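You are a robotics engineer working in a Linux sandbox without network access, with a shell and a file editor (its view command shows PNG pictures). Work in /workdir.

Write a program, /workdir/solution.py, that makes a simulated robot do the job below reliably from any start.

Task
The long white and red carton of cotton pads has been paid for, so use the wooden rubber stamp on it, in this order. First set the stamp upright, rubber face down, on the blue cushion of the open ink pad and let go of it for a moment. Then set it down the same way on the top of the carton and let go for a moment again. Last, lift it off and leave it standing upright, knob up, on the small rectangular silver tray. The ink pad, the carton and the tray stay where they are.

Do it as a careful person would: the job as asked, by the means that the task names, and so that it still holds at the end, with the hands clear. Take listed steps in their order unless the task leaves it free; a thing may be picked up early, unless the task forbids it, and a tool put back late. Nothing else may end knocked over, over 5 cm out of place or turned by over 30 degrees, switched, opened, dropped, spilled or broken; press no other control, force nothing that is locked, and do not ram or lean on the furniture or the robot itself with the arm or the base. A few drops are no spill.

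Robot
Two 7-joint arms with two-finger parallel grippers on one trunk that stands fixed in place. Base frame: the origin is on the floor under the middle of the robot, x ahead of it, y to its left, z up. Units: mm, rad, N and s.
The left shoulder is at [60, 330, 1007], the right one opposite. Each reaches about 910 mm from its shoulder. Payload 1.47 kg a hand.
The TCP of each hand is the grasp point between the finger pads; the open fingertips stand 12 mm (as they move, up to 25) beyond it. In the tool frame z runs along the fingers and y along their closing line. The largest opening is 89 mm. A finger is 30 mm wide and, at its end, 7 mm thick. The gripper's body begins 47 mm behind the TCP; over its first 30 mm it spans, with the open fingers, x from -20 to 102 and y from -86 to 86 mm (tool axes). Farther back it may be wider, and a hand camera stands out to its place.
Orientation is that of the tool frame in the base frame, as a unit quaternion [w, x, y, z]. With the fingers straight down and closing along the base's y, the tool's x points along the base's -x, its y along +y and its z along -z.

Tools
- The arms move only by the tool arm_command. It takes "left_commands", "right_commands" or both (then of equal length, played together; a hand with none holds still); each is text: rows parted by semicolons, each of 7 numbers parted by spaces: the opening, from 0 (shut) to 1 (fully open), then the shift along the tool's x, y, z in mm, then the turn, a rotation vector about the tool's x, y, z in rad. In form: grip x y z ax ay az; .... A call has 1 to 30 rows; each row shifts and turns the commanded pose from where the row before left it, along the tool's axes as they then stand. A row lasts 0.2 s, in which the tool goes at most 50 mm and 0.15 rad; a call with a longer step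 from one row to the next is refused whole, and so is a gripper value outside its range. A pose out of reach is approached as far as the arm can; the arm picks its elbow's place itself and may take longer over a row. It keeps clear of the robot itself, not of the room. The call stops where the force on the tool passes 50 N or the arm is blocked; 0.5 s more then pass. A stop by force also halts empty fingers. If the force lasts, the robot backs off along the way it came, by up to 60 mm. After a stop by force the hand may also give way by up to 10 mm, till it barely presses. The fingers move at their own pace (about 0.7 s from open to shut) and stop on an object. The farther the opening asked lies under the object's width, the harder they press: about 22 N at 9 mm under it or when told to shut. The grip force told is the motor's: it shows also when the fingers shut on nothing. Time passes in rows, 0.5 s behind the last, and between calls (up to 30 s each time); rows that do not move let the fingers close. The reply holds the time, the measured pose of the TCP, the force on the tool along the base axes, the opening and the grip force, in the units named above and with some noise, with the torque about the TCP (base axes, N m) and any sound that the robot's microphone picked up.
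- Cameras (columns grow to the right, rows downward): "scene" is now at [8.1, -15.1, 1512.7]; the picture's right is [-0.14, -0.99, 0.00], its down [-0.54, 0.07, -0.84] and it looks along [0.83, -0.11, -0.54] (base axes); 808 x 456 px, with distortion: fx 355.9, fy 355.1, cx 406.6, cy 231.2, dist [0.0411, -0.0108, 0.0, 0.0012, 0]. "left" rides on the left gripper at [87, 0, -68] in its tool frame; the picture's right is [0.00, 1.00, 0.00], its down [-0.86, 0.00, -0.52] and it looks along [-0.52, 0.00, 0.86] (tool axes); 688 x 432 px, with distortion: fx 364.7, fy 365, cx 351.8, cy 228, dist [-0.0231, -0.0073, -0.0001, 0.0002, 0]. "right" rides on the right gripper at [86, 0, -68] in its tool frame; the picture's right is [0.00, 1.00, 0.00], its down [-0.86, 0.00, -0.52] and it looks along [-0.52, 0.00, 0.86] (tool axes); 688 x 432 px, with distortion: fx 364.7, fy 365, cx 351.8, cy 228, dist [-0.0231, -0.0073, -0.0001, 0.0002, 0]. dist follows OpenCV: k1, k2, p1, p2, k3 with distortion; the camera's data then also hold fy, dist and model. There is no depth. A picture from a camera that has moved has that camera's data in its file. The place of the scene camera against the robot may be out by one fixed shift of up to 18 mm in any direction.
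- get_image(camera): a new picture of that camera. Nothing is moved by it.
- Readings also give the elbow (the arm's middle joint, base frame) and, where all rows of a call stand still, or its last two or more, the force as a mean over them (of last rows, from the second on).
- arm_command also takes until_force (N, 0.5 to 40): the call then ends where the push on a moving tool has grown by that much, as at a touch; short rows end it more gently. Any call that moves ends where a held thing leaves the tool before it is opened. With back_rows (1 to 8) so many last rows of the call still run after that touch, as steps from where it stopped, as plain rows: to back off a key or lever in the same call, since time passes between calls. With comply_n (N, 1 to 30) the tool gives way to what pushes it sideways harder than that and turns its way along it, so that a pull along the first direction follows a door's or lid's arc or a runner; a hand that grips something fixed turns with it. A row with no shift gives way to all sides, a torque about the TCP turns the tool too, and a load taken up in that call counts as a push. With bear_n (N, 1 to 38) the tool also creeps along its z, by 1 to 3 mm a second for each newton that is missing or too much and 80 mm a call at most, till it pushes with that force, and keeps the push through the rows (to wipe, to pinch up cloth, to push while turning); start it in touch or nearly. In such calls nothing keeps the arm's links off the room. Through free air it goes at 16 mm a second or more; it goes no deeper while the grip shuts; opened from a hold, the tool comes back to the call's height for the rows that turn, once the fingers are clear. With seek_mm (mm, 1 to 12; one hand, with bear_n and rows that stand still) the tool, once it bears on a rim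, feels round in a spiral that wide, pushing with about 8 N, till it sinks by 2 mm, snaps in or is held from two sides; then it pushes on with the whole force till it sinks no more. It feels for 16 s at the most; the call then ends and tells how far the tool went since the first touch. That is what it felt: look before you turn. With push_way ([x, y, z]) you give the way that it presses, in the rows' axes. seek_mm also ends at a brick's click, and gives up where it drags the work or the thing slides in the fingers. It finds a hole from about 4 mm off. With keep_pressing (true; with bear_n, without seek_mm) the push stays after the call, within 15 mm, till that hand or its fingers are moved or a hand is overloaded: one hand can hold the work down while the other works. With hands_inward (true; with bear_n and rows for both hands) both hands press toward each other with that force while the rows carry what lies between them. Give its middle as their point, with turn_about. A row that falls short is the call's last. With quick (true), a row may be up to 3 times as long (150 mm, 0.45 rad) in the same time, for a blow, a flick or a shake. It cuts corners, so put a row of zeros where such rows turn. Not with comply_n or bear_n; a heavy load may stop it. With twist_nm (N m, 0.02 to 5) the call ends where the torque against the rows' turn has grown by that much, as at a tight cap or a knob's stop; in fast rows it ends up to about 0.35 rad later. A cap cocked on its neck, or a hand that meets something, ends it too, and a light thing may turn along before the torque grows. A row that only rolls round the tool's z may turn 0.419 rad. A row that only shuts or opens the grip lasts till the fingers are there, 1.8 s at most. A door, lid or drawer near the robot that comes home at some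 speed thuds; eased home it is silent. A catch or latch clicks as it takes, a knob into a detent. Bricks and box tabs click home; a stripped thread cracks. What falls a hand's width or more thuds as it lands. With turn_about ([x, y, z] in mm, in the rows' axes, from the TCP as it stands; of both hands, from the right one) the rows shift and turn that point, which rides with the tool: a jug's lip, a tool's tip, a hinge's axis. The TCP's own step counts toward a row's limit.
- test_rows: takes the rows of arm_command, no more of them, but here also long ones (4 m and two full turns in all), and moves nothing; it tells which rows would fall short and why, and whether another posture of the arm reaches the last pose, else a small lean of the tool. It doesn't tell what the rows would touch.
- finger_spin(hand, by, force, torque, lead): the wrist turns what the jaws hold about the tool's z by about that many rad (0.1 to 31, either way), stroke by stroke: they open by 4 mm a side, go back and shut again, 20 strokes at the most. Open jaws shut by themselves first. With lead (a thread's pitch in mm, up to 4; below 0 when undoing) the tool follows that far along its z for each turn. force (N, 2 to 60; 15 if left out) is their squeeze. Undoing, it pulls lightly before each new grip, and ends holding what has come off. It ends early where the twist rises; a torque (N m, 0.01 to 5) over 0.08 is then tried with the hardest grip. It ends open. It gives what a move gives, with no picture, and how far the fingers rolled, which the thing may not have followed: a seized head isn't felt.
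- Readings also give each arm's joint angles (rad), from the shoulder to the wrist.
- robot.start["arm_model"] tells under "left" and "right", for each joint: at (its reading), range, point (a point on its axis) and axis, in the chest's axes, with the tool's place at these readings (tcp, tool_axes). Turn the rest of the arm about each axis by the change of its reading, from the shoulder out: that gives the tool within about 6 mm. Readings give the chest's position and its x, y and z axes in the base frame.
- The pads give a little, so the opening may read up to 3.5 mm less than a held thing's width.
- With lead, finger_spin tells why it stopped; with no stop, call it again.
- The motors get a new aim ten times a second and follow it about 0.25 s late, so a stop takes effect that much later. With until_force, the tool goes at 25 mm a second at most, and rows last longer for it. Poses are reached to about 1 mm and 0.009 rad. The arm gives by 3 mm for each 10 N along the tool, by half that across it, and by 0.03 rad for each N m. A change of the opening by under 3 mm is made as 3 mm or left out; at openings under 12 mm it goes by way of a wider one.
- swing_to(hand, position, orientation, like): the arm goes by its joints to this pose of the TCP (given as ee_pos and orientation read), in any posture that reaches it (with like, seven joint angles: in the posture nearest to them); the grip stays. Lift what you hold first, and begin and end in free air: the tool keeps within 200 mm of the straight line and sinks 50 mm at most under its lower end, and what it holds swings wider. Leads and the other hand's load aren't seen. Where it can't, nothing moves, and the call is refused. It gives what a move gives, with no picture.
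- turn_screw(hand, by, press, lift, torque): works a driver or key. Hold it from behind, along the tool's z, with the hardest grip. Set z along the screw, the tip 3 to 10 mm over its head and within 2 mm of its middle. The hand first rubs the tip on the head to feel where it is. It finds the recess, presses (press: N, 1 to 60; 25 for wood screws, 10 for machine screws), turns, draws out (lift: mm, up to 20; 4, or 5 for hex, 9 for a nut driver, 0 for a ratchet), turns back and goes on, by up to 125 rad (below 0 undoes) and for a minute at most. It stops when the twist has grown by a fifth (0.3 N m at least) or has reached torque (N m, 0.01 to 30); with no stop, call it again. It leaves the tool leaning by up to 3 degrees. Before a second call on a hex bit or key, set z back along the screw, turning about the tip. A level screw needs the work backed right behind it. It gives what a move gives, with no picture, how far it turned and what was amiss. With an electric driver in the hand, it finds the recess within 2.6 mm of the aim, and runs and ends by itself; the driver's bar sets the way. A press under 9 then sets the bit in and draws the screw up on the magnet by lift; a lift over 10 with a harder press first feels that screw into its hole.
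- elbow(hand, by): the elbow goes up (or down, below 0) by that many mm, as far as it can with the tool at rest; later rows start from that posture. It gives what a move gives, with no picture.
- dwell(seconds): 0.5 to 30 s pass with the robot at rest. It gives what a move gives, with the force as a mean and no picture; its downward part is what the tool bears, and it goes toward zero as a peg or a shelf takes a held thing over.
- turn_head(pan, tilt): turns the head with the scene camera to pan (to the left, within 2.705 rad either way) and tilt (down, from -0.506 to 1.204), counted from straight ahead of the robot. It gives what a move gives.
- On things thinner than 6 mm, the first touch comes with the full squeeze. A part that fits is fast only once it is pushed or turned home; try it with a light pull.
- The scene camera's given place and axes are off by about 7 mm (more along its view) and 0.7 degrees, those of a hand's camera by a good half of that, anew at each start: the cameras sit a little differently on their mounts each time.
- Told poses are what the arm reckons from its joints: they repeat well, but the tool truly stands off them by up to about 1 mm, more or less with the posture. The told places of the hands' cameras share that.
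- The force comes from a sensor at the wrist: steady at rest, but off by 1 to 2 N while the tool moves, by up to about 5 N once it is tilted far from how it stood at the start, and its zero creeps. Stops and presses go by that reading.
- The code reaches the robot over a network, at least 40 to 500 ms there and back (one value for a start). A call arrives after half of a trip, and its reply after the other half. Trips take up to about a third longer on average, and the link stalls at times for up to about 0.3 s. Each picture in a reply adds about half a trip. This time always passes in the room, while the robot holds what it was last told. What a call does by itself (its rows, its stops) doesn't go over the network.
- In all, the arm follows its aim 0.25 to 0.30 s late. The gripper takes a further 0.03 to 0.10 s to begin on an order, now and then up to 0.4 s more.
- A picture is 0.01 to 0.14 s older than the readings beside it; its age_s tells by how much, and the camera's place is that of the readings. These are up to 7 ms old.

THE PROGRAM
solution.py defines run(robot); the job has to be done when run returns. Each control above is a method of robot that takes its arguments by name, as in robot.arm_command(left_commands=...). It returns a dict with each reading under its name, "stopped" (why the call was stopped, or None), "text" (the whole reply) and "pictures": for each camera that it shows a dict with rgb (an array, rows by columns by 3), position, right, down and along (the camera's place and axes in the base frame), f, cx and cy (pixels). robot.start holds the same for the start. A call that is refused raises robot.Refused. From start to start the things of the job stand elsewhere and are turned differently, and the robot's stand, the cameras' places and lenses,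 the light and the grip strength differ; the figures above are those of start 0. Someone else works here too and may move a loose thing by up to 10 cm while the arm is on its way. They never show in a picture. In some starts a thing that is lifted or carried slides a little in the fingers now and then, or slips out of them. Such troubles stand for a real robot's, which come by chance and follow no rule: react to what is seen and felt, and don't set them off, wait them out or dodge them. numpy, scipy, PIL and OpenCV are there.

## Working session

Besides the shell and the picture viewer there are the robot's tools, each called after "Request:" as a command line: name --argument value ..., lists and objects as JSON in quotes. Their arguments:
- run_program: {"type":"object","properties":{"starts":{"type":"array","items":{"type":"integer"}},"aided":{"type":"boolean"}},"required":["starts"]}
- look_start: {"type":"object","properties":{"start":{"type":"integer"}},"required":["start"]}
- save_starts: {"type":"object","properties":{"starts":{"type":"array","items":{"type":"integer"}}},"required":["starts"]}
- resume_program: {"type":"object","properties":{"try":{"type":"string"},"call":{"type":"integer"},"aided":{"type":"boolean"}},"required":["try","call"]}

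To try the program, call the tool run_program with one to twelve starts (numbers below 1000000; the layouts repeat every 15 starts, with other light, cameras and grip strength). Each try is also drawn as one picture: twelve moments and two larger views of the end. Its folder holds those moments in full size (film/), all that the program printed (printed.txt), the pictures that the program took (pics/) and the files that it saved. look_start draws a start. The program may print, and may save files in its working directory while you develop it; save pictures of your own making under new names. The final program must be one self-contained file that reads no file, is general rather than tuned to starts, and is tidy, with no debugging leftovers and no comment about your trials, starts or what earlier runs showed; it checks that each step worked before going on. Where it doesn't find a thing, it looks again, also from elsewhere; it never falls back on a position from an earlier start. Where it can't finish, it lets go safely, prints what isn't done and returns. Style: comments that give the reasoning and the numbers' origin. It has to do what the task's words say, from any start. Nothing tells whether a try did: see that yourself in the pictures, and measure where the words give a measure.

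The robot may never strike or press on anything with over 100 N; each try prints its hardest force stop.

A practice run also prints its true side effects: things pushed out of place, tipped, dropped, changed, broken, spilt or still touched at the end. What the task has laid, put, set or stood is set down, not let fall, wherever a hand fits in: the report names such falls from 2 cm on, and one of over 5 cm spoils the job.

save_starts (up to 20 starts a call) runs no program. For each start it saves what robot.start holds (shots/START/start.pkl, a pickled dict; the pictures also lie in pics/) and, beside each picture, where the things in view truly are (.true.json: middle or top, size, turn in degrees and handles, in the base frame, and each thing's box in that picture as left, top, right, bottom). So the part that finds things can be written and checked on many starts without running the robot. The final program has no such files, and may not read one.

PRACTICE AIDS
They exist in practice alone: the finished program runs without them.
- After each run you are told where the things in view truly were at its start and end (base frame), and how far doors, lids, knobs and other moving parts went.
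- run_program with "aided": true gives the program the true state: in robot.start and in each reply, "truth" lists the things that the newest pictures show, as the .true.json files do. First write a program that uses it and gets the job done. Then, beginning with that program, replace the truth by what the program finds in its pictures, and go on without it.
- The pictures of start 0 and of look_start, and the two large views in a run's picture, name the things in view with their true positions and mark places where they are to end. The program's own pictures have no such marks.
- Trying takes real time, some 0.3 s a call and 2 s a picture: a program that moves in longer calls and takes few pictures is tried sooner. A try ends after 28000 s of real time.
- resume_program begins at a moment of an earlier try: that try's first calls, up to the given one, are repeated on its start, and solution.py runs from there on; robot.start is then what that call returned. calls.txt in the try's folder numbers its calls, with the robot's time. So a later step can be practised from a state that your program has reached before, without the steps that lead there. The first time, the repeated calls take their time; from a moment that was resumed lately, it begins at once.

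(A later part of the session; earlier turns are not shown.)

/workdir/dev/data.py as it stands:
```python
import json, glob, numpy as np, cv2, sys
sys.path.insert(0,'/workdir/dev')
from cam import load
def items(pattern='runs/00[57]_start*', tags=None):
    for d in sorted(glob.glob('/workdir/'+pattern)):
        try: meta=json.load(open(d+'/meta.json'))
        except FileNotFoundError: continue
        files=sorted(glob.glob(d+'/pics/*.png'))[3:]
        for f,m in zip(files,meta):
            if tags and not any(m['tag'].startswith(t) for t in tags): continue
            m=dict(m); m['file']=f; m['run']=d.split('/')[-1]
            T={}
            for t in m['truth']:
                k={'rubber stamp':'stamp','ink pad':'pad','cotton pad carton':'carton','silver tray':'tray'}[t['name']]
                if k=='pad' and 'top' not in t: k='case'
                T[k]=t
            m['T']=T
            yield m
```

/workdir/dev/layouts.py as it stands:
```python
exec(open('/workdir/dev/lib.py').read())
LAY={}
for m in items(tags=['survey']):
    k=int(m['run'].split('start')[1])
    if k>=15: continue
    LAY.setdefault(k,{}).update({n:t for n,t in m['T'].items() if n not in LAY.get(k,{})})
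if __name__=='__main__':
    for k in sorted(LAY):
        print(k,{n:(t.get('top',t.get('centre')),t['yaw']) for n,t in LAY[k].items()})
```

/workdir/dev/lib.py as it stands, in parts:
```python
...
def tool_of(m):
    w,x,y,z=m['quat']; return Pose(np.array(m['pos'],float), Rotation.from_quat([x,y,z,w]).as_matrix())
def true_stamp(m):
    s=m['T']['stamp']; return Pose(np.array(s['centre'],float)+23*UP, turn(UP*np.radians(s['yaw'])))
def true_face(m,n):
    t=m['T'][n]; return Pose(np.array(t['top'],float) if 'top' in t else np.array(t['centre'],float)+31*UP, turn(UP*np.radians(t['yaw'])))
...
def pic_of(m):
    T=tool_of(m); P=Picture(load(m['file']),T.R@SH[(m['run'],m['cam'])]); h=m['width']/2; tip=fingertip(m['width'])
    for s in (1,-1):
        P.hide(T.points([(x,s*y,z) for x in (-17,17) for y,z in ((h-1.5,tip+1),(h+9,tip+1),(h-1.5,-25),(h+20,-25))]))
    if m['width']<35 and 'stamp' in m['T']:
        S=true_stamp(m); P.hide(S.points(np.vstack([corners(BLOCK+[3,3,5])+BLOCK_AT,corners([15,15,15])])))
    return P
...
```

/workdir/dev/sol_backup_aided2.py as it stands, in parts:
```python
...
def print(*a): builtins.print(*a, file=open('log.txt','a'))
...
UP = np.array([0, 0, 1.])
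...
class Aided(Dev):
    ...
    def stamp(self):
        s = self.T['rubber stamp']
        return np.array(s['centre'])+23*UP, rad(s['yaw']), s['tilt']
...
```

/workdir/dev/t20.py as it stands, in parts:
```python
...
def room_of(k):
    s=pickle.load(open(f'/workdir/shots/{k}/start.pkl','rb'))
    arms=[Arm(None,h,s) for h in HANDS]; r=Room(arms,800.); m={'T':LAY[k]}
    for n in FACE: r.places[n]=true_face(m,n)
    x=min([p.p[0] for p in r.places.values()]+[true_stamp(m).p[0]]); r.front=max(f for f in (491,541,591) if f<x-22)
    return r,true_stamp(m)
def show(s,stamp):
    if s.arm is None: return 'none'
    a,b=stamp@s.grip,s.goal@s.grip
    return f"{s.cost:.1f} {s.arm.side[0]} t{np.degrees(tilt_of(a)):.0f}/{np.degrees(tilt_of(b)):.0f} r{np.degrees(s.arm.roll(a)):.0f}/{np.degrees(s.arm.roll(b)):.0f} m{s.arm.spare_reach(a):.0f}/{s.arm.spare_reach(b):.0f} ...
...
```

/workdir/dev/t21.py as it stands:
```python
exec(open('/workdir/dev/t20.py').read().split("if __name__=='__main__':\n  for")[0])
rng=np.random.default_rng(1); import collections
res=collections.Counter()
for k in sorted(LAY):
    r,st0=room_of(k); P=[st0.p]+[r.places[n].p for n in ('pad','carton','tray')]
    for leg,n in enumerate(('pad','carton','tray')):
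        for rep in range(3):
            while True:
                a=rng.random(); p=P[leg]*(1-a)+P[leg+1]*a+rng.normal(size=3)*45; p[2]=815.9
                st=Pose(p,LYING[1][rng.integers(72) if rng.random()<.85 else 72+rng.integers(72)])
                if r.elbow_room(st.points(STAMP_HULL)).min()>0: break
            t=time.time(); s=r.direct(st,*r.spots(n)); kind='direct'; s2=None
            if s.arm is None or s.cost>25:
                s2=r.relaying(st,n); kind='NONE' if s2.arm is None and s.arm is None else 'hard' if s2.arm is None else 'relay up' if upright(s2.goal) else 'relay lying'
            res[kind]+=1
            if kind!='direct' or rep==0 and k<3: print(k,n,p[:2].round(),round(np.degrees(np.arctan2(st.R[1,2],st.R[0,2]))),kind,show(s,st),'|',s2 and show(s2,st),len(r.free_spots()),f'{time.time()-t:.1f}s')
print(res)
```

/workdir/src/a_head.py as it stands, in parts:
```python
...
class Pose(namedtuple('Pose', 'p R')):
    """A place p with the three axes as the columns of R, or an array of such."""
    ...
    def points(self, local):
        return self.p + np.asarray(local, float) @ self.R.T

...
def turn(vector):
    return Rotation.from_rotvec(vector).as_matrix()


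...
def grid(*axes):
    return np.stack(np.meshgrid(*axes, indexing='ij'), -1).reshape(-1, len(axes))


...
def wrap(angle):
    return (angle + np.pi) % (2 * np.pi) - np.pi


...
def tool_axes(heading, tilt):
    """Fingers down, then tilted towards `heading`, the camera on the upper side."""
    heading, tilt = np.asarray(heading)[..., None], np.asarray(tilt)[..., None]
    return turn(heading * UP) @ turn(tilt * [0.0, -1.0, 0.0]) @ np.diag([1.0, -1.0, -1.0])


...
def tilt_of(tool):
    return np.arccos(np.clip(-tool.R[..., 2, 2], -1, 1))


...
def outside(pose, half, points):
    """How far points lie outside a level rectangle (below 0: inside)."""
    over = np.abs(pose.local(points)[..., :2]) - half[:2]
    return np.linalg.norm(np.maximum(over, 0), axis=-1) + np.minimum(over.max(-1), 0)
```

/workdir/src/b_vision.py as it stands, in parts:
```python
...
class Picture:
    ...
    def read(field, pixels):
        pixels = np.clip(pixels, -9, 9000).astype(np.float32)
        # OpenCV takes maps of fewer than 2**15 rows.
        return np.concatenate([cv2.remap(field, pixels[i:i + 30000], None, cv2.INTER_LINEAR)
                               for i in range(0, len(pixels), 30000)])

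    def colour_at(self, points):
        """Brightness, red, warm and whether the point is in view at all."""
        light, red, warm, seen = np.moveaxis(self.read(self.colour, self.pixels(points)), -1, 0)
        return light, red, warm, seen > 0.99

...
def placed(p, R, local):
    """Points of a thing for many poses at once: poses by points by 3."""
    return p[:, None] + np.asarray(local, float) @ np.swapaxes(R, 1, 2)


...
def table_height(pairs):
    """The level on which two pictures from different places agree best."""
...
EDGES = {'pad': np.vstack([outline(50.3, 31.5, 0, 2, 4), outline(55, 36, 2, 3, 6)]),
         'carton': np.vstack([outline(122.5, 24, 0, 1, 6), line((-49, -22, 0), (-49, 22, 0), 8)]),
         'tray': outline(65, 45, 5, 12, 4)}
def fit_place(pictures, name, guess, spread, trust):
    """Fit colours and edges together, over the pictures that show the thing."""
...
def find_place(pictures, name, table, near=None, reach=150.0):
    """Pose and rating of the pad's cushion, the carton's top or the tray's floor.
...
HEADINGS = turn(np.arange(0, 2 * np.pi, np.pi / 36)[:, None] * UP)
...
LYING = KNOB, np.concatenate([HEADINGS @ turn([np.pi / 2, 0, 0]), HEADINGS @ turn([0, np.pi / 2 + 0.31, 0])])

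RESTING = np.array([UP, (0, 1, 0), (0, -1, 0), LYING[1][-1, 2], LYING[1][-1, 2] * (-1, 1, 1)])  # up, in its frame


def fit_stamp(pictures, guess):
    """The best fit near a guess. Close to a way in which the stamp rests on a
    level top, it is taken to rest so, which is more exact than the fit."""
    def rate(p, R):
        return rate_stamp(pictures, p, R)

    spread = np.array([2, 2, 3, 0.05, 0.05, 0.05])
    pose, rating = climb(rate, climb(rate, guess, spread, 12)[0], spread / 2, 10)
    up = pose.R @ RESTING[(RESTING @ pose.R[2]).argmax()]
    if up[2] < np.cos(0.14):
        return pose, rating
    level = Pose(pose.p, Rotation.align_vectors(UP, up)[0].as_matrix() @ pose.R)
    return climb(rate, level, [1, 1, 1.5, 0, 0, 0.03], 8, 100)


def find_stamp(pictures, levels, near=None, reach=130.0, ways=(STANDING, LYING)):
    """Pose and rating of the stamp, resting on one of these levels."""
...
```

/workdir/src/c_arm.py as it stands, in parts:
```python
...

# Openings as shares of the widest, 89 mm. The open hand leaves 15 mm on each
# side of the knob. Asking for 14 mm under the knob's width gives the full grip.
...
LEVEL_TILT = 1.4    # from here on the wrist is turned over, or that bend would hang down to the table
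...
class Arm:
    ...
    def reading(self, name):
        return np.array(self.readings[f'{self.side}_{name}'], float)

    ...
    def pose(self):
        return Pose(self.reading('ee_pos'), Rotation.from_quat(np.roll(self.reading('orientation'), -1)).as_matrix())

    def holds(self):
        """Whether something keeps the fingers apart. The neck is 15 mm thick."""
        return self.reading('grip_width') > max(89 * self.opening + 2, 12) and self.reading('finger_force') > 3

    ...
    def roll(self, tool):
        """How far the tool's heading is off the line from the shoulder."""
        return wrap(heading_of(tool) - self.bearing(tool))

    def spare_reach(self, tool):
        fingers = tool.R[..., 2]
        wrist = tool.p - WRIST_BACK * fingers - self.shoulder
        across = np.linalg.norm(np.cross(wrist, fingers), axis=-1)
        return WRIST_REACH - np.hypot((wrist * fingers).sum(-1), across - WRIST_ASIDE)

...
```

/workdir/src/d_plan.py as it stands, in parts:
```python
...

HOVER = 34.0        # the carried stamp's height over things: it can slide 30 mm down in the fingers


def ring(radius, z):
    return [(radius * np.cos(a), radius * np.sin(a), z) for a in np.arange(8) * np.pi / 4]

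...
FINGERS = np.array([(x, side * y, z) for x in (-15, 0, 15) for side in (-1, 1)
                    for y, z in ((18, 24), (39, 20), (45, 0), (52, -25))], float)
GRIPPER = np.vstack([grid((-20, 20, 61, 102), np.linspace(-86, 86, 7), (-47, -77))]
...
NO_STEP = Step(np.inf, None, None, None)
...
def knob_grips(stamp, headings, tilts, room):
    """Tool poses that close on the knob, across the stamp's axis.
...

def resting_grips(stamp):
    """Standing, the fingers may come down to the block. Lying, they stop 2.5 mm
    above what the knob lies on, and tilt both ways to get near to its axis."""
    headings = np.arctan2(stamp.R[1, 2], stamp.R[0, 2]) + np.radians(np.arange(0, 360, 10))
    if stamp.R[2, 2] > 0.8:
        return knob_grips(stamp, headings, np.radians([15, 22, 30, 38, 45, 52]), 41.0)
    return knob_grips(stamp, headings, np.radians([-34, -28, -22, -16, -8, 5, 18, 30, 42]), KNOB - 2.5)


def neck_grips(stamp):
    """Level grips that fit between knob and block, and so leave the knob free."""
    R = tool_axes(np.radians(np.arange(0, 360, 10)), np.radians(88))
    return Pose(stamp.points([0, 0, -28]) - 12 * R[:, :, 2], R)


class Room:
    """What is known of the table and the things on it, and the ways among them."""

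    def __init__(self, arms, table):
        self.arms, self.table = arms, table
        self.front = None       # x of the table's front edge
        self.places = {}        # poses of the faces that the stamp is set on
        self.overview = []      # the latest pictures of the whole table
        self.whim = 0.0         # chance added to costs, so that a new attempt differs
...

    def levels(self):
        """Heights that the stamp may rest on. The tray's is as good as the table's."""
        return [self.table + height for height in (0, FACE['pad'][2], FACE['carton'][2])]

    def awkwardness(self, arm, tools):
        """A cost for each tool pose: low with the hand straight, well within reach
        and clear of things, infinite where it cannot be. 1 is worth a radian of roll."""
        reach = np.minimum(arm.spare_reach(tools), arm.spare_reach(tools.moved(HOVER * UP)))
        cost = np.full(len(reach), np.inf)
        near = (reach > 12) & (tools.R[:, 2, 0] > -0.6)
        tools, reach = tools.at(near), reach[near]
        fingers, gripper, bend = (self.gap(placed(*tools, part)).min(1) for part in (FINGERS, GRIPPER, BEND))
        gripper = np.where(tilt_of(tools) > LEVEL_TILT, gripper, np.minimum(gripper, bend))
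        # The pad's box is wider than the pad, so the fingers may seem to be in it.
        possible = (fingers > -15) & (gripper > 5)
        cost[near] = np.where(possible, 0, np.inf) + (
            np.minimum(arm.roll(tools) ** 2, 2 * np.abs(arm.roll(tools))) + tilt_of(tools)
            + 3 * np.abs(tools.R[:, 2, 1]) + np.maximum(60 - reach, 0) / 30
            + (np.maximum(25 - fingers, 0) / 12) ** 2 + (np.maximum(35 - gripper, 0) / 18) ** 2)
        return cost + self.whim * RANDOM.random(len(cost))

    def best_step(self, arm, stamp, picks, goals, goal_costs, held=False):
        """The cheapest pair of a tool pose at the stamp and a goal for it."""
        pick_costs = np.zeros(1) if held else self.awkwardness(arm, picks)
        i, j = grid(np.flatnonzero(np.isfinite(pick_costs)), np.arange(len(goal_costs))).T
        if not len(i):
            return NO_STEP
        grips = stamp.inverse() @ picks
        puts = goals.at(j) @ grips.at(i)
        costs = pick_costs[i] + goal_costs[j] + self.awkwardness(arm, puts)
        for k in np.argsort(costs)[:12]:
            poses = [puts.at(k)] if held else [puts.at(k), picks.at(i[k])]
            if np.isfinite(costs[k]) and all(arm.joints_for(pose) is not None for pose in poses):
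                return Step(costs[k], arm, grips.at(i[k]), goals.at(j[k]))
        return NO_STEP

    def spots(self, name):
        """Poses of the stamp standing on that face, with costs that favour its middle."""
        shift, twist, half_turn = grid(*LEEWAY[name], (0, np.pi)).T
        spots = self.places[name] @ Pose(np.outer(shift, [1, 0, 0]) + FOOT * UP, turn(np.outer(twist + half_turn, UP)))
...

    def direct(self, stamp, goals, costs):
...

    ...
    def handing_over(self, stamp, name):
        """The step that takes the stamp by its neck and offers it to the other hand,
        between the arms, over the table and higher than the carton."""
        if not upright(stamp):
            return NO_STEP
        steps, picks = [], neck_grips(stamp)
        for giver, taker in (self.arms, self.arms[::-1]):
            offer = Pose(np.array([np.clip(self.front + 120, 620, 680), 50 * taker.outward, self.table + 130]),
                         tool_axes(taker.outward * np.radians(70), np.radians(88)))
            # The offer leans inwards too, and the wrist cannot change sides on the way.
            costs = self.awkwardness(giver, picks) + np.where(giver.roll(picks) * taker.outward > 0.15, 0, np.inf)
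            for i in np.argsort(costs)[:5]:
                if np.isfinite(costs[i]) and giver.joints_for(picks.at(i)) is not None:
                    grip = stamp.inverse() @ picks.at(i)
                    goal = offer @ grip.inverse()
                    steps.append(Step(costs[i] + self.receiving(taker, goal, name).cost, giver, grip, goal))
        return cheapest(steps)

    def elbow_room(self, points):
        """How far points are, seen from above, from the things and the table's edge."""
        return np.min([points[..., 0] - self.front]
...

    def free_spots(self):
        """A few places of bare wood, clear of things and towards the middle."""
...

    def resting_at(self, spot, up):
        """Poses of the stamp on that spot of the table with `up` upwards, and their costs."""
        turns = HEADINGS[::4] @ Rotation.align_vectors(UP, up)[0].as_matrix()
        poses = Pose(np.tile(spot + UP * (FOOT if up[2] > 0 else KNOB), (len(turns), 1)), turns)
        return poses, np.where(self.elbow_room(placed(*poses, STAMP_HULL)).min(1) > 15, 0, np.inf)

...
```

```bash
cd /workdir; python3 - <<'E'
d=open('src/d_plan.py').read()
d=d.replace("for y, z in ((18, 24), (39, 20), (45, 0), (52, -25))], float)","for y, z in ((18, 24), (32, 22), (39, 0), (45, -25))], float)")
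old=d[d.index("def resting_grips("):d.index("class Room:")]
new='''def neck_grips(stamp, headings, tilt):
    """Tool poses square to the stamp's axis: the fingers fit between knob and
    block with a millimetre to spare on each side, and reach 12 mm past the axis."""
    R = tool_axes(headings, tilt)
    return Pose(stamp.points([0, 0, -28]) - 12 * R[:, :, 2], R)


def resting_grips(stamp):
    """Standing, the fingers may come down to the block. Lying, they stop 2.5 mm
    above what the knob lies on; if the knob is hemmed in, the neck may be free."""
    axis = stamp.R[:, 2]
    if axis[2] > 0.8:
        return knob_grips(stamp, AROUND, np.radians([15, 22, 30, 38, 45, 52]), 41.0)
    ways = np.arctan2(axis[1], axis[0]) + np.array([0, np.pi])
    knob = knob_grips(stamp, ways[0] + AROUND, np.radians([-34, -28, -22, -16, -8, 5, 18, 30, 42]), KNOB - 2.5)
    neck = neck_grips(stamp, ways, np.arcsin(axis[2]) * np.array([1, -1]))
    return Pose(np.concatenate([knob.p, neck.p]), np.concatenate([knob.R, neck.R]))


'''
d=d.replace(old,new)
d=d.replace("steps, picks = [], neck_grips(stamp)","steps, picks = [], neck_grips(stamp, AROUND, np.radians(88))")
d=d.replace("in the fingers\n\n\ndef ring","in the fingers\nAROUND = np.radians(np.arange(0, 360, 10))\n\n\ndef ring")
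d=d.replace("        gripper = np.where(tilt_of(tools) > LEVEL_TILT, gripper, np.minimum(gripper, bend))\n","        level = tilt_of(tools) > LEVEL_TILT\n        gripper = np.where(level, gripper, np.minimum(gripper, bend))\n")
d=d.replace("2 * np.abs(arm.roll(tools))) + tilt_of(tools)\n","2 * np.abs(arm.roll(tools))) + tilt_of(tools) + 3 * level\n")
old=d[d.index("    def levels(self):"):d.index("    def awkwardness(")]
new='''    def levels(self, near, reach):
        """Heights that the stamp may rest on there. The tray's is as good as the table's."""
        return [self.table] + [self.table + FACE[name][2] for name, face in self.places.items()
                               if name != 'tray' and outside(face, BODY[name], near) < reach]

'''
d=d.replace(old,new)
open('src/d_plan.py','w').write(d)
c=open('src/c_arm.py').read()
old=c[c.index("# Openings as shares"):c.index("STAMP_HULL")]
new='''# Openings as shares of the widest, 89 mm: wide to see the stamp between the
# fingers, 8 mm to each side of the knob to get past neighbours, and the full grip.
OPEN, AJAR, SHUT = 0.7, 0.54, 0.0
'''
c=c.replace(old,new)
c=c.replace('''        return self.reading('grip_width') > max(89 * self.opening + 2, 12) and self.reading('finger_force') > 3''','''        return self.opening == SHUT and self.reading('grip_width') > 10''')
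open('src/c_arm.py','w').write(c)
E
python3 dev/t21.py | grep -v direct; cat > dev/t23.py <<'E'
exec(open('/workdir/dev/lib.py').read())
runs={}
for m in items(tags=['survey']): runs.setdefault(m['run'],[]).append(m)
for r,ms in runs.items():
    t=time.time()
    pics=[pic_of(m) for m in ms]; T={}
    for m in ms: T.update(m['T'])
    tab=table_height([(pics[0],pics[2]),(pics[1],pics[3])]); out=[]
    for n in FACE:
        P,ra=find_place(pics,n,tab); e=P.p-true_face({'T':T},n).p
        out.append(f"{n} {e.round(1)} {ra:.2f}")
    S,ra=find_stamp(pics,[tab],ways=(STANDING,)); e=S.p-true_stamp({'T':T}).p
    print(r[4:],tab,*out,'stamp',e.round(1),round(ra,2),f'{time.time()-t:.0f}s')
E
python3 dev/t23.py
```

```text
2 tray [748.  45.] -145 relay lying none | 22.2 l t18/18 r48/12 m26/170 5 0.1s
3 pad [ 557. -385.] -75 relay lying none | 20.0 r t30/30 r-59/-7 m275/158 5 0.2s
4 pad [765. -83.] 75 NONE none | none 5 0.1s
9 tray [ 732. -123.] 35 relay lying none | 13.0 r t0/0 r19/-7 m45/90 5 0.2s
10 tray [ 784. -324.] 70 relay lying none | 15.8 r t30/30 r60/3 m54/94 5 0.1s
11 carton [ 779. -170.] -35 NONE none | none 5 0.0s
14 carton [ 636. -297.] -155 NONE none | none 5 0.0s
start0 806.3267029623005 pad [ 3.  -2.1 -1.4] 1.10 carton [ 0.  -2.1  1.9] 1.10 tray [2.6 0.2 2.9] 1.10 stamp [ 0.9 -3.1  2.1] 0.39 11s
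start1 805.9320692654089 pad [ 0.9  0.1 -1.9] 1.04 carton [-1.9 -1.9 -0.9] 1.10 tray [1.  3.  2.2] 1.11 stamp [-2.  -1.  -2.3] 0.48 9s
start2 808.1374415297084 pad [-0.1 -1.7 -2.7] 1.11 carton [ 4.2 -0.3  4.7] 0.61 tray [ 1.2 -4.2  2.4] 1.03 stamp [-0.1 -0.   4.2] 0.29 10s
start3 805.4460930104394 pad [1.9 0.1 2.3] 1.03 carton [0.9 1.  0.4] 1.12 tray [ 1.6 -1.6  7.7] 1.06 stamp [1.2 0.6 0.9] 0.35 9s
start4 804.0123170851455 pad [-1.7  4.  -1.6] 1.05 carton [0.3 1.2 1.5] 1.13 tray [-0.5  4.7 -2.3] 1.10 stamp [1.3 0.1 4.1] 0.62 8s
start5 801.8988799255596 pad [ 0.7 -0.2 -2.2] 1.07 carton [-0.1 -1.4 -0. ] 1.09 tray [-1.3  1.  -3.1] 1.00 stamp [ 1.  -0.7 -1.2] 0.44 9s
start7 803.4141252417771 pad [-2.   1.4 -5.5] 1.08 carton [ 0.6 -0.4  1.5] 0.76 tray [-1.4  4.3 -0.3] 1.02 stamp [-3.  -1.6 -4.2] 0.32 10s
start8 803.1886623523385 pad [-1.3  1.8 -0.8] 1.12 carton [-1.8  0.2 -1.5] 1.09 tray [-2.  2. -2.] 0.90 stamp [-0.8  0.1  2.7] 0.42 11s
start10 802.7066226546804 pad [-2.   0.3  0.5] 1.08 carton [ 2.3  0.1 -1.4] 1.09 tray [-0.3 -2.   0.6] 1.05 stamp [0.2 0.  2. ] 0.49 9s
start11 803.7714907928419 pad [ 0.1  0.4 -4.4] 1.09 carton [-0.9 -0.4 -1.5] 1.09 tray [-0.7  2.8 -3.5] 1.05 stamp [-1.9 -2.5  0.1] 0.52 10s
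start12 805.720972397537 pad [ 0.9 -1.1  2. ] 1.04 carton [ 0.4 -0.1  0.2] 1.12 tray [ 4.5  0.4 -0.8] 1.06 stamp [-0.1 -1.2  3. ] 0.51 9s
start13 804.3634617843331 pad [-0.1 -2.3  1.8] 1.05 carton [-1.4 -0.1  0.8] 1.08 tray [-1.2 -1.5  0.5] 1.08 stamp [-0.9  0.7 -1.5] 0.48 9s
start14 806.2800584736726 pad [ 0.5  0.8 -1.8] 0.87 carton [-0.2 -0.   1.1] 1.08 tray [1.9 1.1 5.7] 0.85 stamp [ 0.2  0.1 -0.5] 0.53 9s
start20 803.6014198223936 pad [1.6 5.  0.3] 1.09 carton [2.9 1.4 0.3] 1.01 tray [-1.6  4.4 -0.4] 1.06 stamp [3.1 1.7 2.9] 0.45 8s
start21 805.041761356415 pad [ 0.3 -0.3  3.7] 0.99 carton [ 0.6  0.6 -0.6] 1.06 tray [-1.1 -0.4  2.6] 1.07 stamp [-0.4  1.2  2.9] 0.4 11s
start22 802.8094294374721 pad [-0.5  1.5 -3.9] 1.12 carton [ 2.1 -1.   2.1] 0.83 tray [-0.6 -2.   6.5] 1.08 stamp [-2.1  1.   2.4] 0.34 10s
start23 806.6595007798442 pad [-0.7  1.7 -2.3] 1.11 carton [ 0.8 -1.3  0.2] 1.09 tray [ 1.7  2.2 -3.7] 1.09 stamp [ 0.5 -1.2  1.3] 0.41 10s
start9 802.8592892105496 pad [-0.8  1.3 -4.7] 1.04 carton [-2.3 -1.  -0. ] 1.06 tray [0.7 1.7 1. ] 1.04 stamp [-0.7  2.1 -8.1] 0.46 9s
```

```bash
cd /workdir; cat > dev/t22.py <<'E'
exec(open('/workdir/dev/t20.py').read().split("if __name__=='__main__':\n  for")[0])
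for k,n,p,a,o in ((4,'pad',(765,-83),75,72),(11,'carton',(779,-170),-35,0),(14,'carton',(636,-297),-155,0)):
    r,_=room_of(k)
    R=min(LYING[1][o:o+72],key=lambda R:abs(wrap(np.arctan2(R[1,2],R[0,2])-np.radians(a))))
    st=Pose(np.array([*p,815.9]),R); g=resting_grips(st)
    print(k,'room',r.elbow_room(st.points(STAMP_HULL)).min().round(),r.elbow_room(st.p).round(),r.free_spots()[:,:2].tolist())
    for arm in r.arms:
        c=r.awkwardness(arm,g); print(arm.side,np.isfinite(c).sum(),c.min().round(1),arm.spare_reach(g).max().round(),r.gap(placed(*g,FINGERS)).min(1).max().round(),r.gap(placed(*g,GRIPPER)).min(1).max().round())
        for spot in r.free_spots():
          for up in (RESTING[(RESTING@st.R[2]).argmax()],UP):
            s=r.best_step(arm,st,g,*r.resting_at(spot,up))
            if s.arm: print('   ',up[2],show(s,st),'->',show(r.direct(s.goal,*r.spots(n)),s.goal))
E
python3 dev/t22.py; grep -h "fallen" runs/00[57]*/log.txt | cut -c1-90 | awk 'NR%4==1'
```

```text
4 room 85.0 104.0 [[691.0, -60.0], [781.0, -80.0], [706.0, -140.0], [691.0, -220.0], [781.0, -180.0]]
left 0 inf -36.0 8.0 75.0
right 17 4.7 80.0 8.0 75.0
    -0.3050586364434436 8.7 r t30/30 r46/7 m56/154 -> none
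    -0.3050586364434436 8.7 r t30/30 r46/-9 m56/77 -> none
    -0.3050586364434436 8.6 r t30/30 r46/-6 m56/167 -> none
    -0.3050586364434436 8.6 r t30/30 r46/0 m56/201 -> none
    -0.3050586364434436 8.6 r t30/30 r46/-2 m56/105 -> none
11 room -5.0 30.0 [[781.0, 100.0], [661.0, 60.0], [691.0, 320.0], [781.0, 300.0], [706.0, 400.0]]
left 0 inf -0.0 -2.0 20.0
right 15 8.1 106.0 -2.0 20.0
    0.0 14.1 r t42/42 r-58/9 m62/34 -> none
    1.0 18.7 r t18/108 r-38/-23 m44/169 -> 1.0 r t22/22 r-23/15 m86/89
14 room 1.0 20.0 [[681.0, -40.0], [561.0, 60.0], [681.0, -140.0], [591.0, 300.0], [681.0, 300.0]]
left 0 inf -63.0 -18.0 17.0
right 0 inf 294.0 -18.0 17.0
   pic right fallen [('rubber ', [630.0, -259.0, 816.0], -21.0, 89), ('ink pad', [632.0, -
   pic right fallen [('rubber ', [680.0, -312.0, 816.0], 87.0, 89), ('ink pad', [577.0, -1
```

```bash
cd /workdir; python3 - <<'E'
d=open('src/d_plan.py').read()
d=d[:d.index("    def resting_at(self")]+'''    def table_spots(self, up):
        """Poses of the stamp on the free spots, with that direction of it upwards."""
        spots = self.free_spots() + UP * (FOOT if up[2] > 0 else KNOB)
        turns = HEADINGS[::4] @ Rotation.align_vectors(UP, up)[0].as_matrix()
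        poses = Pose(np.repeat(spots, len(turns), 0), np.tile(turns, (len(spots), 1, 1)))
        return poses.at(self.elbow_room(placed(*poses, STAMP_HULL)).min(1) > 15)

    def relaying(self, stamp, name):
        """The step to a free spot from which the stamp can go on. It stays on its
        side if it lies, since standing it on the table may leave a mark."""
        for up in (resting_way(stamp), UP):
            goals = self.table_spots(up)
            onward = [self.direct(Pose(p, R), *self.spots(name)).cost for p, R in zip(*goals)]
            step = self.direct(stamp, goals, np.array(onward))
            if step.arm:
                return step
        return NO_STEP
'''
d=d.replace("near = (reach > 12) & (tools.R[:, 2, 0] > -0.6)","near = (reach > 12) & (tools.R[:, 2, 0] > -0.6) & (tilt_of(tools) < 1.7)    # never from below")
d=d.replace("i, j = grid(np.flatnonzero(np.isfinite(pick_costs)), np.arange(len(goal_costs))).T","i, j = grid(*(np.flatnonzero(np.isfinite(costs)) for costs in (pick_costs, goal_costs))).T")
open('src/d_plan.py','w').write(d)
b=open('src/b_vision.py').read()
old=b[b.index("RESTING = np.array"):b.index("def fit_stamp(")]
b=b.replace(old,'''
def resting_way(stamp):
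    """The stamp's own direction that would point up, were it to settle on a level top."""
    on_end = LYING[1][-1, 2]
    ways = np.array([UP, (0, 1, 0), (0, -1, 0), on_end, on_end * (-1, 1, 1)])
    return ways[(ways @ stamp.R[2]).argmax()]


''').replace("up = pose.R @ RESTING[(RESTING @ pose.R[2]).argmax()]","up = pose.R @ resting_way(pose)")
open('src/b_vision.py','w').write(b)
E
python3 dev/t21.py | grep -v " direct"
cat > dev/t24.py <<'E'
exec(open('/workdir/dev/lib.py').read())
rng=np.random.default_rng(0)
R={n:[] for n in FACE}
for m in items(tags=['over']):
    n=m['tag'].split()[1]
    if n not in m['T']: continue
    P=pic_of(m); F=true_face(m,n); shown=P.colour_at(F.points(EDGES[n][:,:3])[None])[3].mean()
    row=[shown,np.degrees(tilt_of(tool_of(m)))]
    for d in (2.5,15,30,60,100):
        a=rng.random()*6.3; G=Pose(F.p+d*np.array([np.cos(a),np.sin(a),0])+UP*rng.normal()*2,turn(UP*rng.normal()*.015)@F.R)
        Q,ra=fit_place([P],n,G,[2,2,0,0,0,.02],0.8); row+=[ra,np.linalg.norm(Q.p-G.p)]
    R[n].append(row)
np.set_printoptions(precision=2,suppress=True,linewidth=150)
for n in R: print(n); print(np.array(R[n]))
E
python3 dev/t24.py
```

```text
2 tray [748.  45.] -145 relay lying none | 21.2 l t18/18 r48/72 m26/116 5 1.7s
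3 pad [ 557. -385.] -75 relay lying none | 20.0 r t30/30 r-59/18 m275/210 5 1.5s
4 pad [765. -83.] 75 relay lying none | 20.4 r t30/30 r46/60 m56/135 5 0.9s
7 carton [693.  91.] 5 relay lying none | 16.2 l t5/5 r16/49 m65/66 5 1.2s
9 tray [ 732. -123.] 35 relay lying none | 12.7 r t0/0 r19/-27 m45/87 5 2.8s
10 tray [ 784. -324.] 70 relay lying none | 15.8 r t30/30 r60/3 m54/94 5 1.8s
11 carton [ 779. -170.] -35 NONE none | none 5 1.7s
11 tray [763.  65.] -5 relay lying none | 15.9 l t30/30 r6/1 m90/210 5 1.5s
14 carton [ 636. -297.] -155 NONE none | none 5 5.5s
Counter({'direct': 117, 'relay lying': 7, 'NONE': 2})
pad
[[  0.61  15.12   1.     3.51   0.48   6.18   0.28  23.9    0.18   8.75   0.05   1.67]
 [  0.54  14.98   0.93   1.72   0.86  15.39   0.31   8.61   0.1    6.62   0.     1.66]
 [  0.59  15.21   0.96   1.67   0.29   3.33   0.32  12.58   0.36   9.98   0.21  19.79]
 [  0.6   15.24   0.96   1.78   0.89  13.99   0.19   1.51   0.73  60.7    0.03   3.12]
 [  0.49  22.17   0.91   3.37   0.91  16.9    0.85  27.5    0.31  38.48   0.21   7.86]
 [  0.58  22.04   1.03   1.43   1.03  12.71   0.25   2.07   0.19  14.83   0.     1.11]
 [  0.58  21.99   1.04   1.98   1.04  12.46   0.46  17.38   0.09   7.85   0.14  16.19]
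 [  0.49  14.82   0.94   3.21   0.92  14.72   0.5   10.11   0.11  31.96   0.     1.86]
 [  0.58  15.11   0.94   3.47   0.97  15.18   0.16   7.31   0.14  21.24   0.     0.94]
 [  0.62  14.85   1.01   2.04   0.99  15.55   0.78  29.53   0.24  26.86   0.09  20.46]
 [  0.47  14.69   0.93   3.03   0.93  15.89   0.34  13.05   0.27  55.13   0.04   6.62]
 [  0.59  14.86   1.01   4.81   0.99  14.08   0.42   9.75   0.15  15.86   0.9  100.07]
 [  0.48  15.02   0.89   3.19   0.89  15.72   0.31  14.23   0.17  32.38   0.01   1.83]
 [  0.56  15.06   0.93   2.46   0.43   5.26   0.68  25.97   0.44  35.43   0.     0.29]
 [  0.5   15.17   0.92   3.8    0.92  15.69   0.4    8.27   0.29  26.89   0.05   3.99]]
carton
[[ 0.66 14.82  0.93  4.15  0.94 15.66  0.16 18.07  0.37 46.46  0.    0.65]
 [ 0.63 21.96  0.93  2.85  0.99 13.91  0.55 16.03  0.1  11.31  0.11 22.98]
 [ 0.63 21.88  0.96  2.62  0.25 11.23  0.28 11.88  0.11 12.21  0.19  3.06]
 [ 0.82 15.12  1.06  3.08  0.41  5.39  0.56 34.24  0.    0.52  0.09  4.57]
 [ 0.68 15.06  0.96  1.1   0.62  6.04  0.23  9.31  0.22 13.13  0.    2.47]
 [ 0.72 30.3   0.58  3.69  0.41  9.01  0.11  7.16  0.08  7.43  0.    0.56]
 [ 0.75 21.88  0.99  2.66  0.93 18.16  0.64  9.23  0.    3.56  0.05 16.36]
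 [ 0.61 15.13  0.95  4.39  0.72  8.57  0.07  0.57  0.31 32.31  0.07  4.07]
 [ 0.37 15.03  0.86  2.66  0.84  9.44  0.21  4.28  0.62  4.48  0.    4.46]
 [ 0.49 15.03  0.96  3.85  0.97 16.72  0.13  1.54  0.24 22.23  0.    1.23]
 [ 0.41 29.72  0.92  2.1   0.77  8.46  0.25  6.43  0.14  4.25  0.    2.03]
 [ 0.68 15.38  1.03  3.71  1.01 15.7   0.6   4.62  0.22 16.24  0.    4.13]]
tray
[[ 0.55 44.85  0.87  2.72  0.87 15.    0.59 10.29  0.    3.24  0.19  3.56]
 [ 0.43 44.86  0.93  3.22  0.93 13.55  0.5   3.95  0.34 16.5   0.27 11.99]
 [ 0.44 44.84  0.86  1.55  0.93 16.36  0.19  4.04  0.18 11.17  0.29 22.72]
 [ 0.43 45.01  0.91  2.73  0.89 14.37  0.9  29.48  0.25 23.11  0.06 15.11]
 [ 0.58 38.1   0.99  4.03  1.   13.21  0.7  24.1   0.31  5.01  0.1  10.34]
 [ 0.38 44.83  0.92  3.25  0.92 14.27  0.45 10.64  0.39 42.73  0.23 18.36]
 [ 0.51 22.01  0.96  2.67  0.94 15.03  0.32  9.71  0.15  3.33  0.17 19.14]
 [ 0.61 30.01  0.95  3.55  0.94 16.18  0.71 27.51  0.21 20.42  0.17  2.81]
 [ 0.44 30.02  0.88  2.22  0.87 13.68  0.47  3.88  0.24 10.87  0.2  23.12]
 [ 0.55 37.99  0.84  3.36  0.81 12.78  0.23  4.93  0.27  7.47  0.18 16.91]]
```

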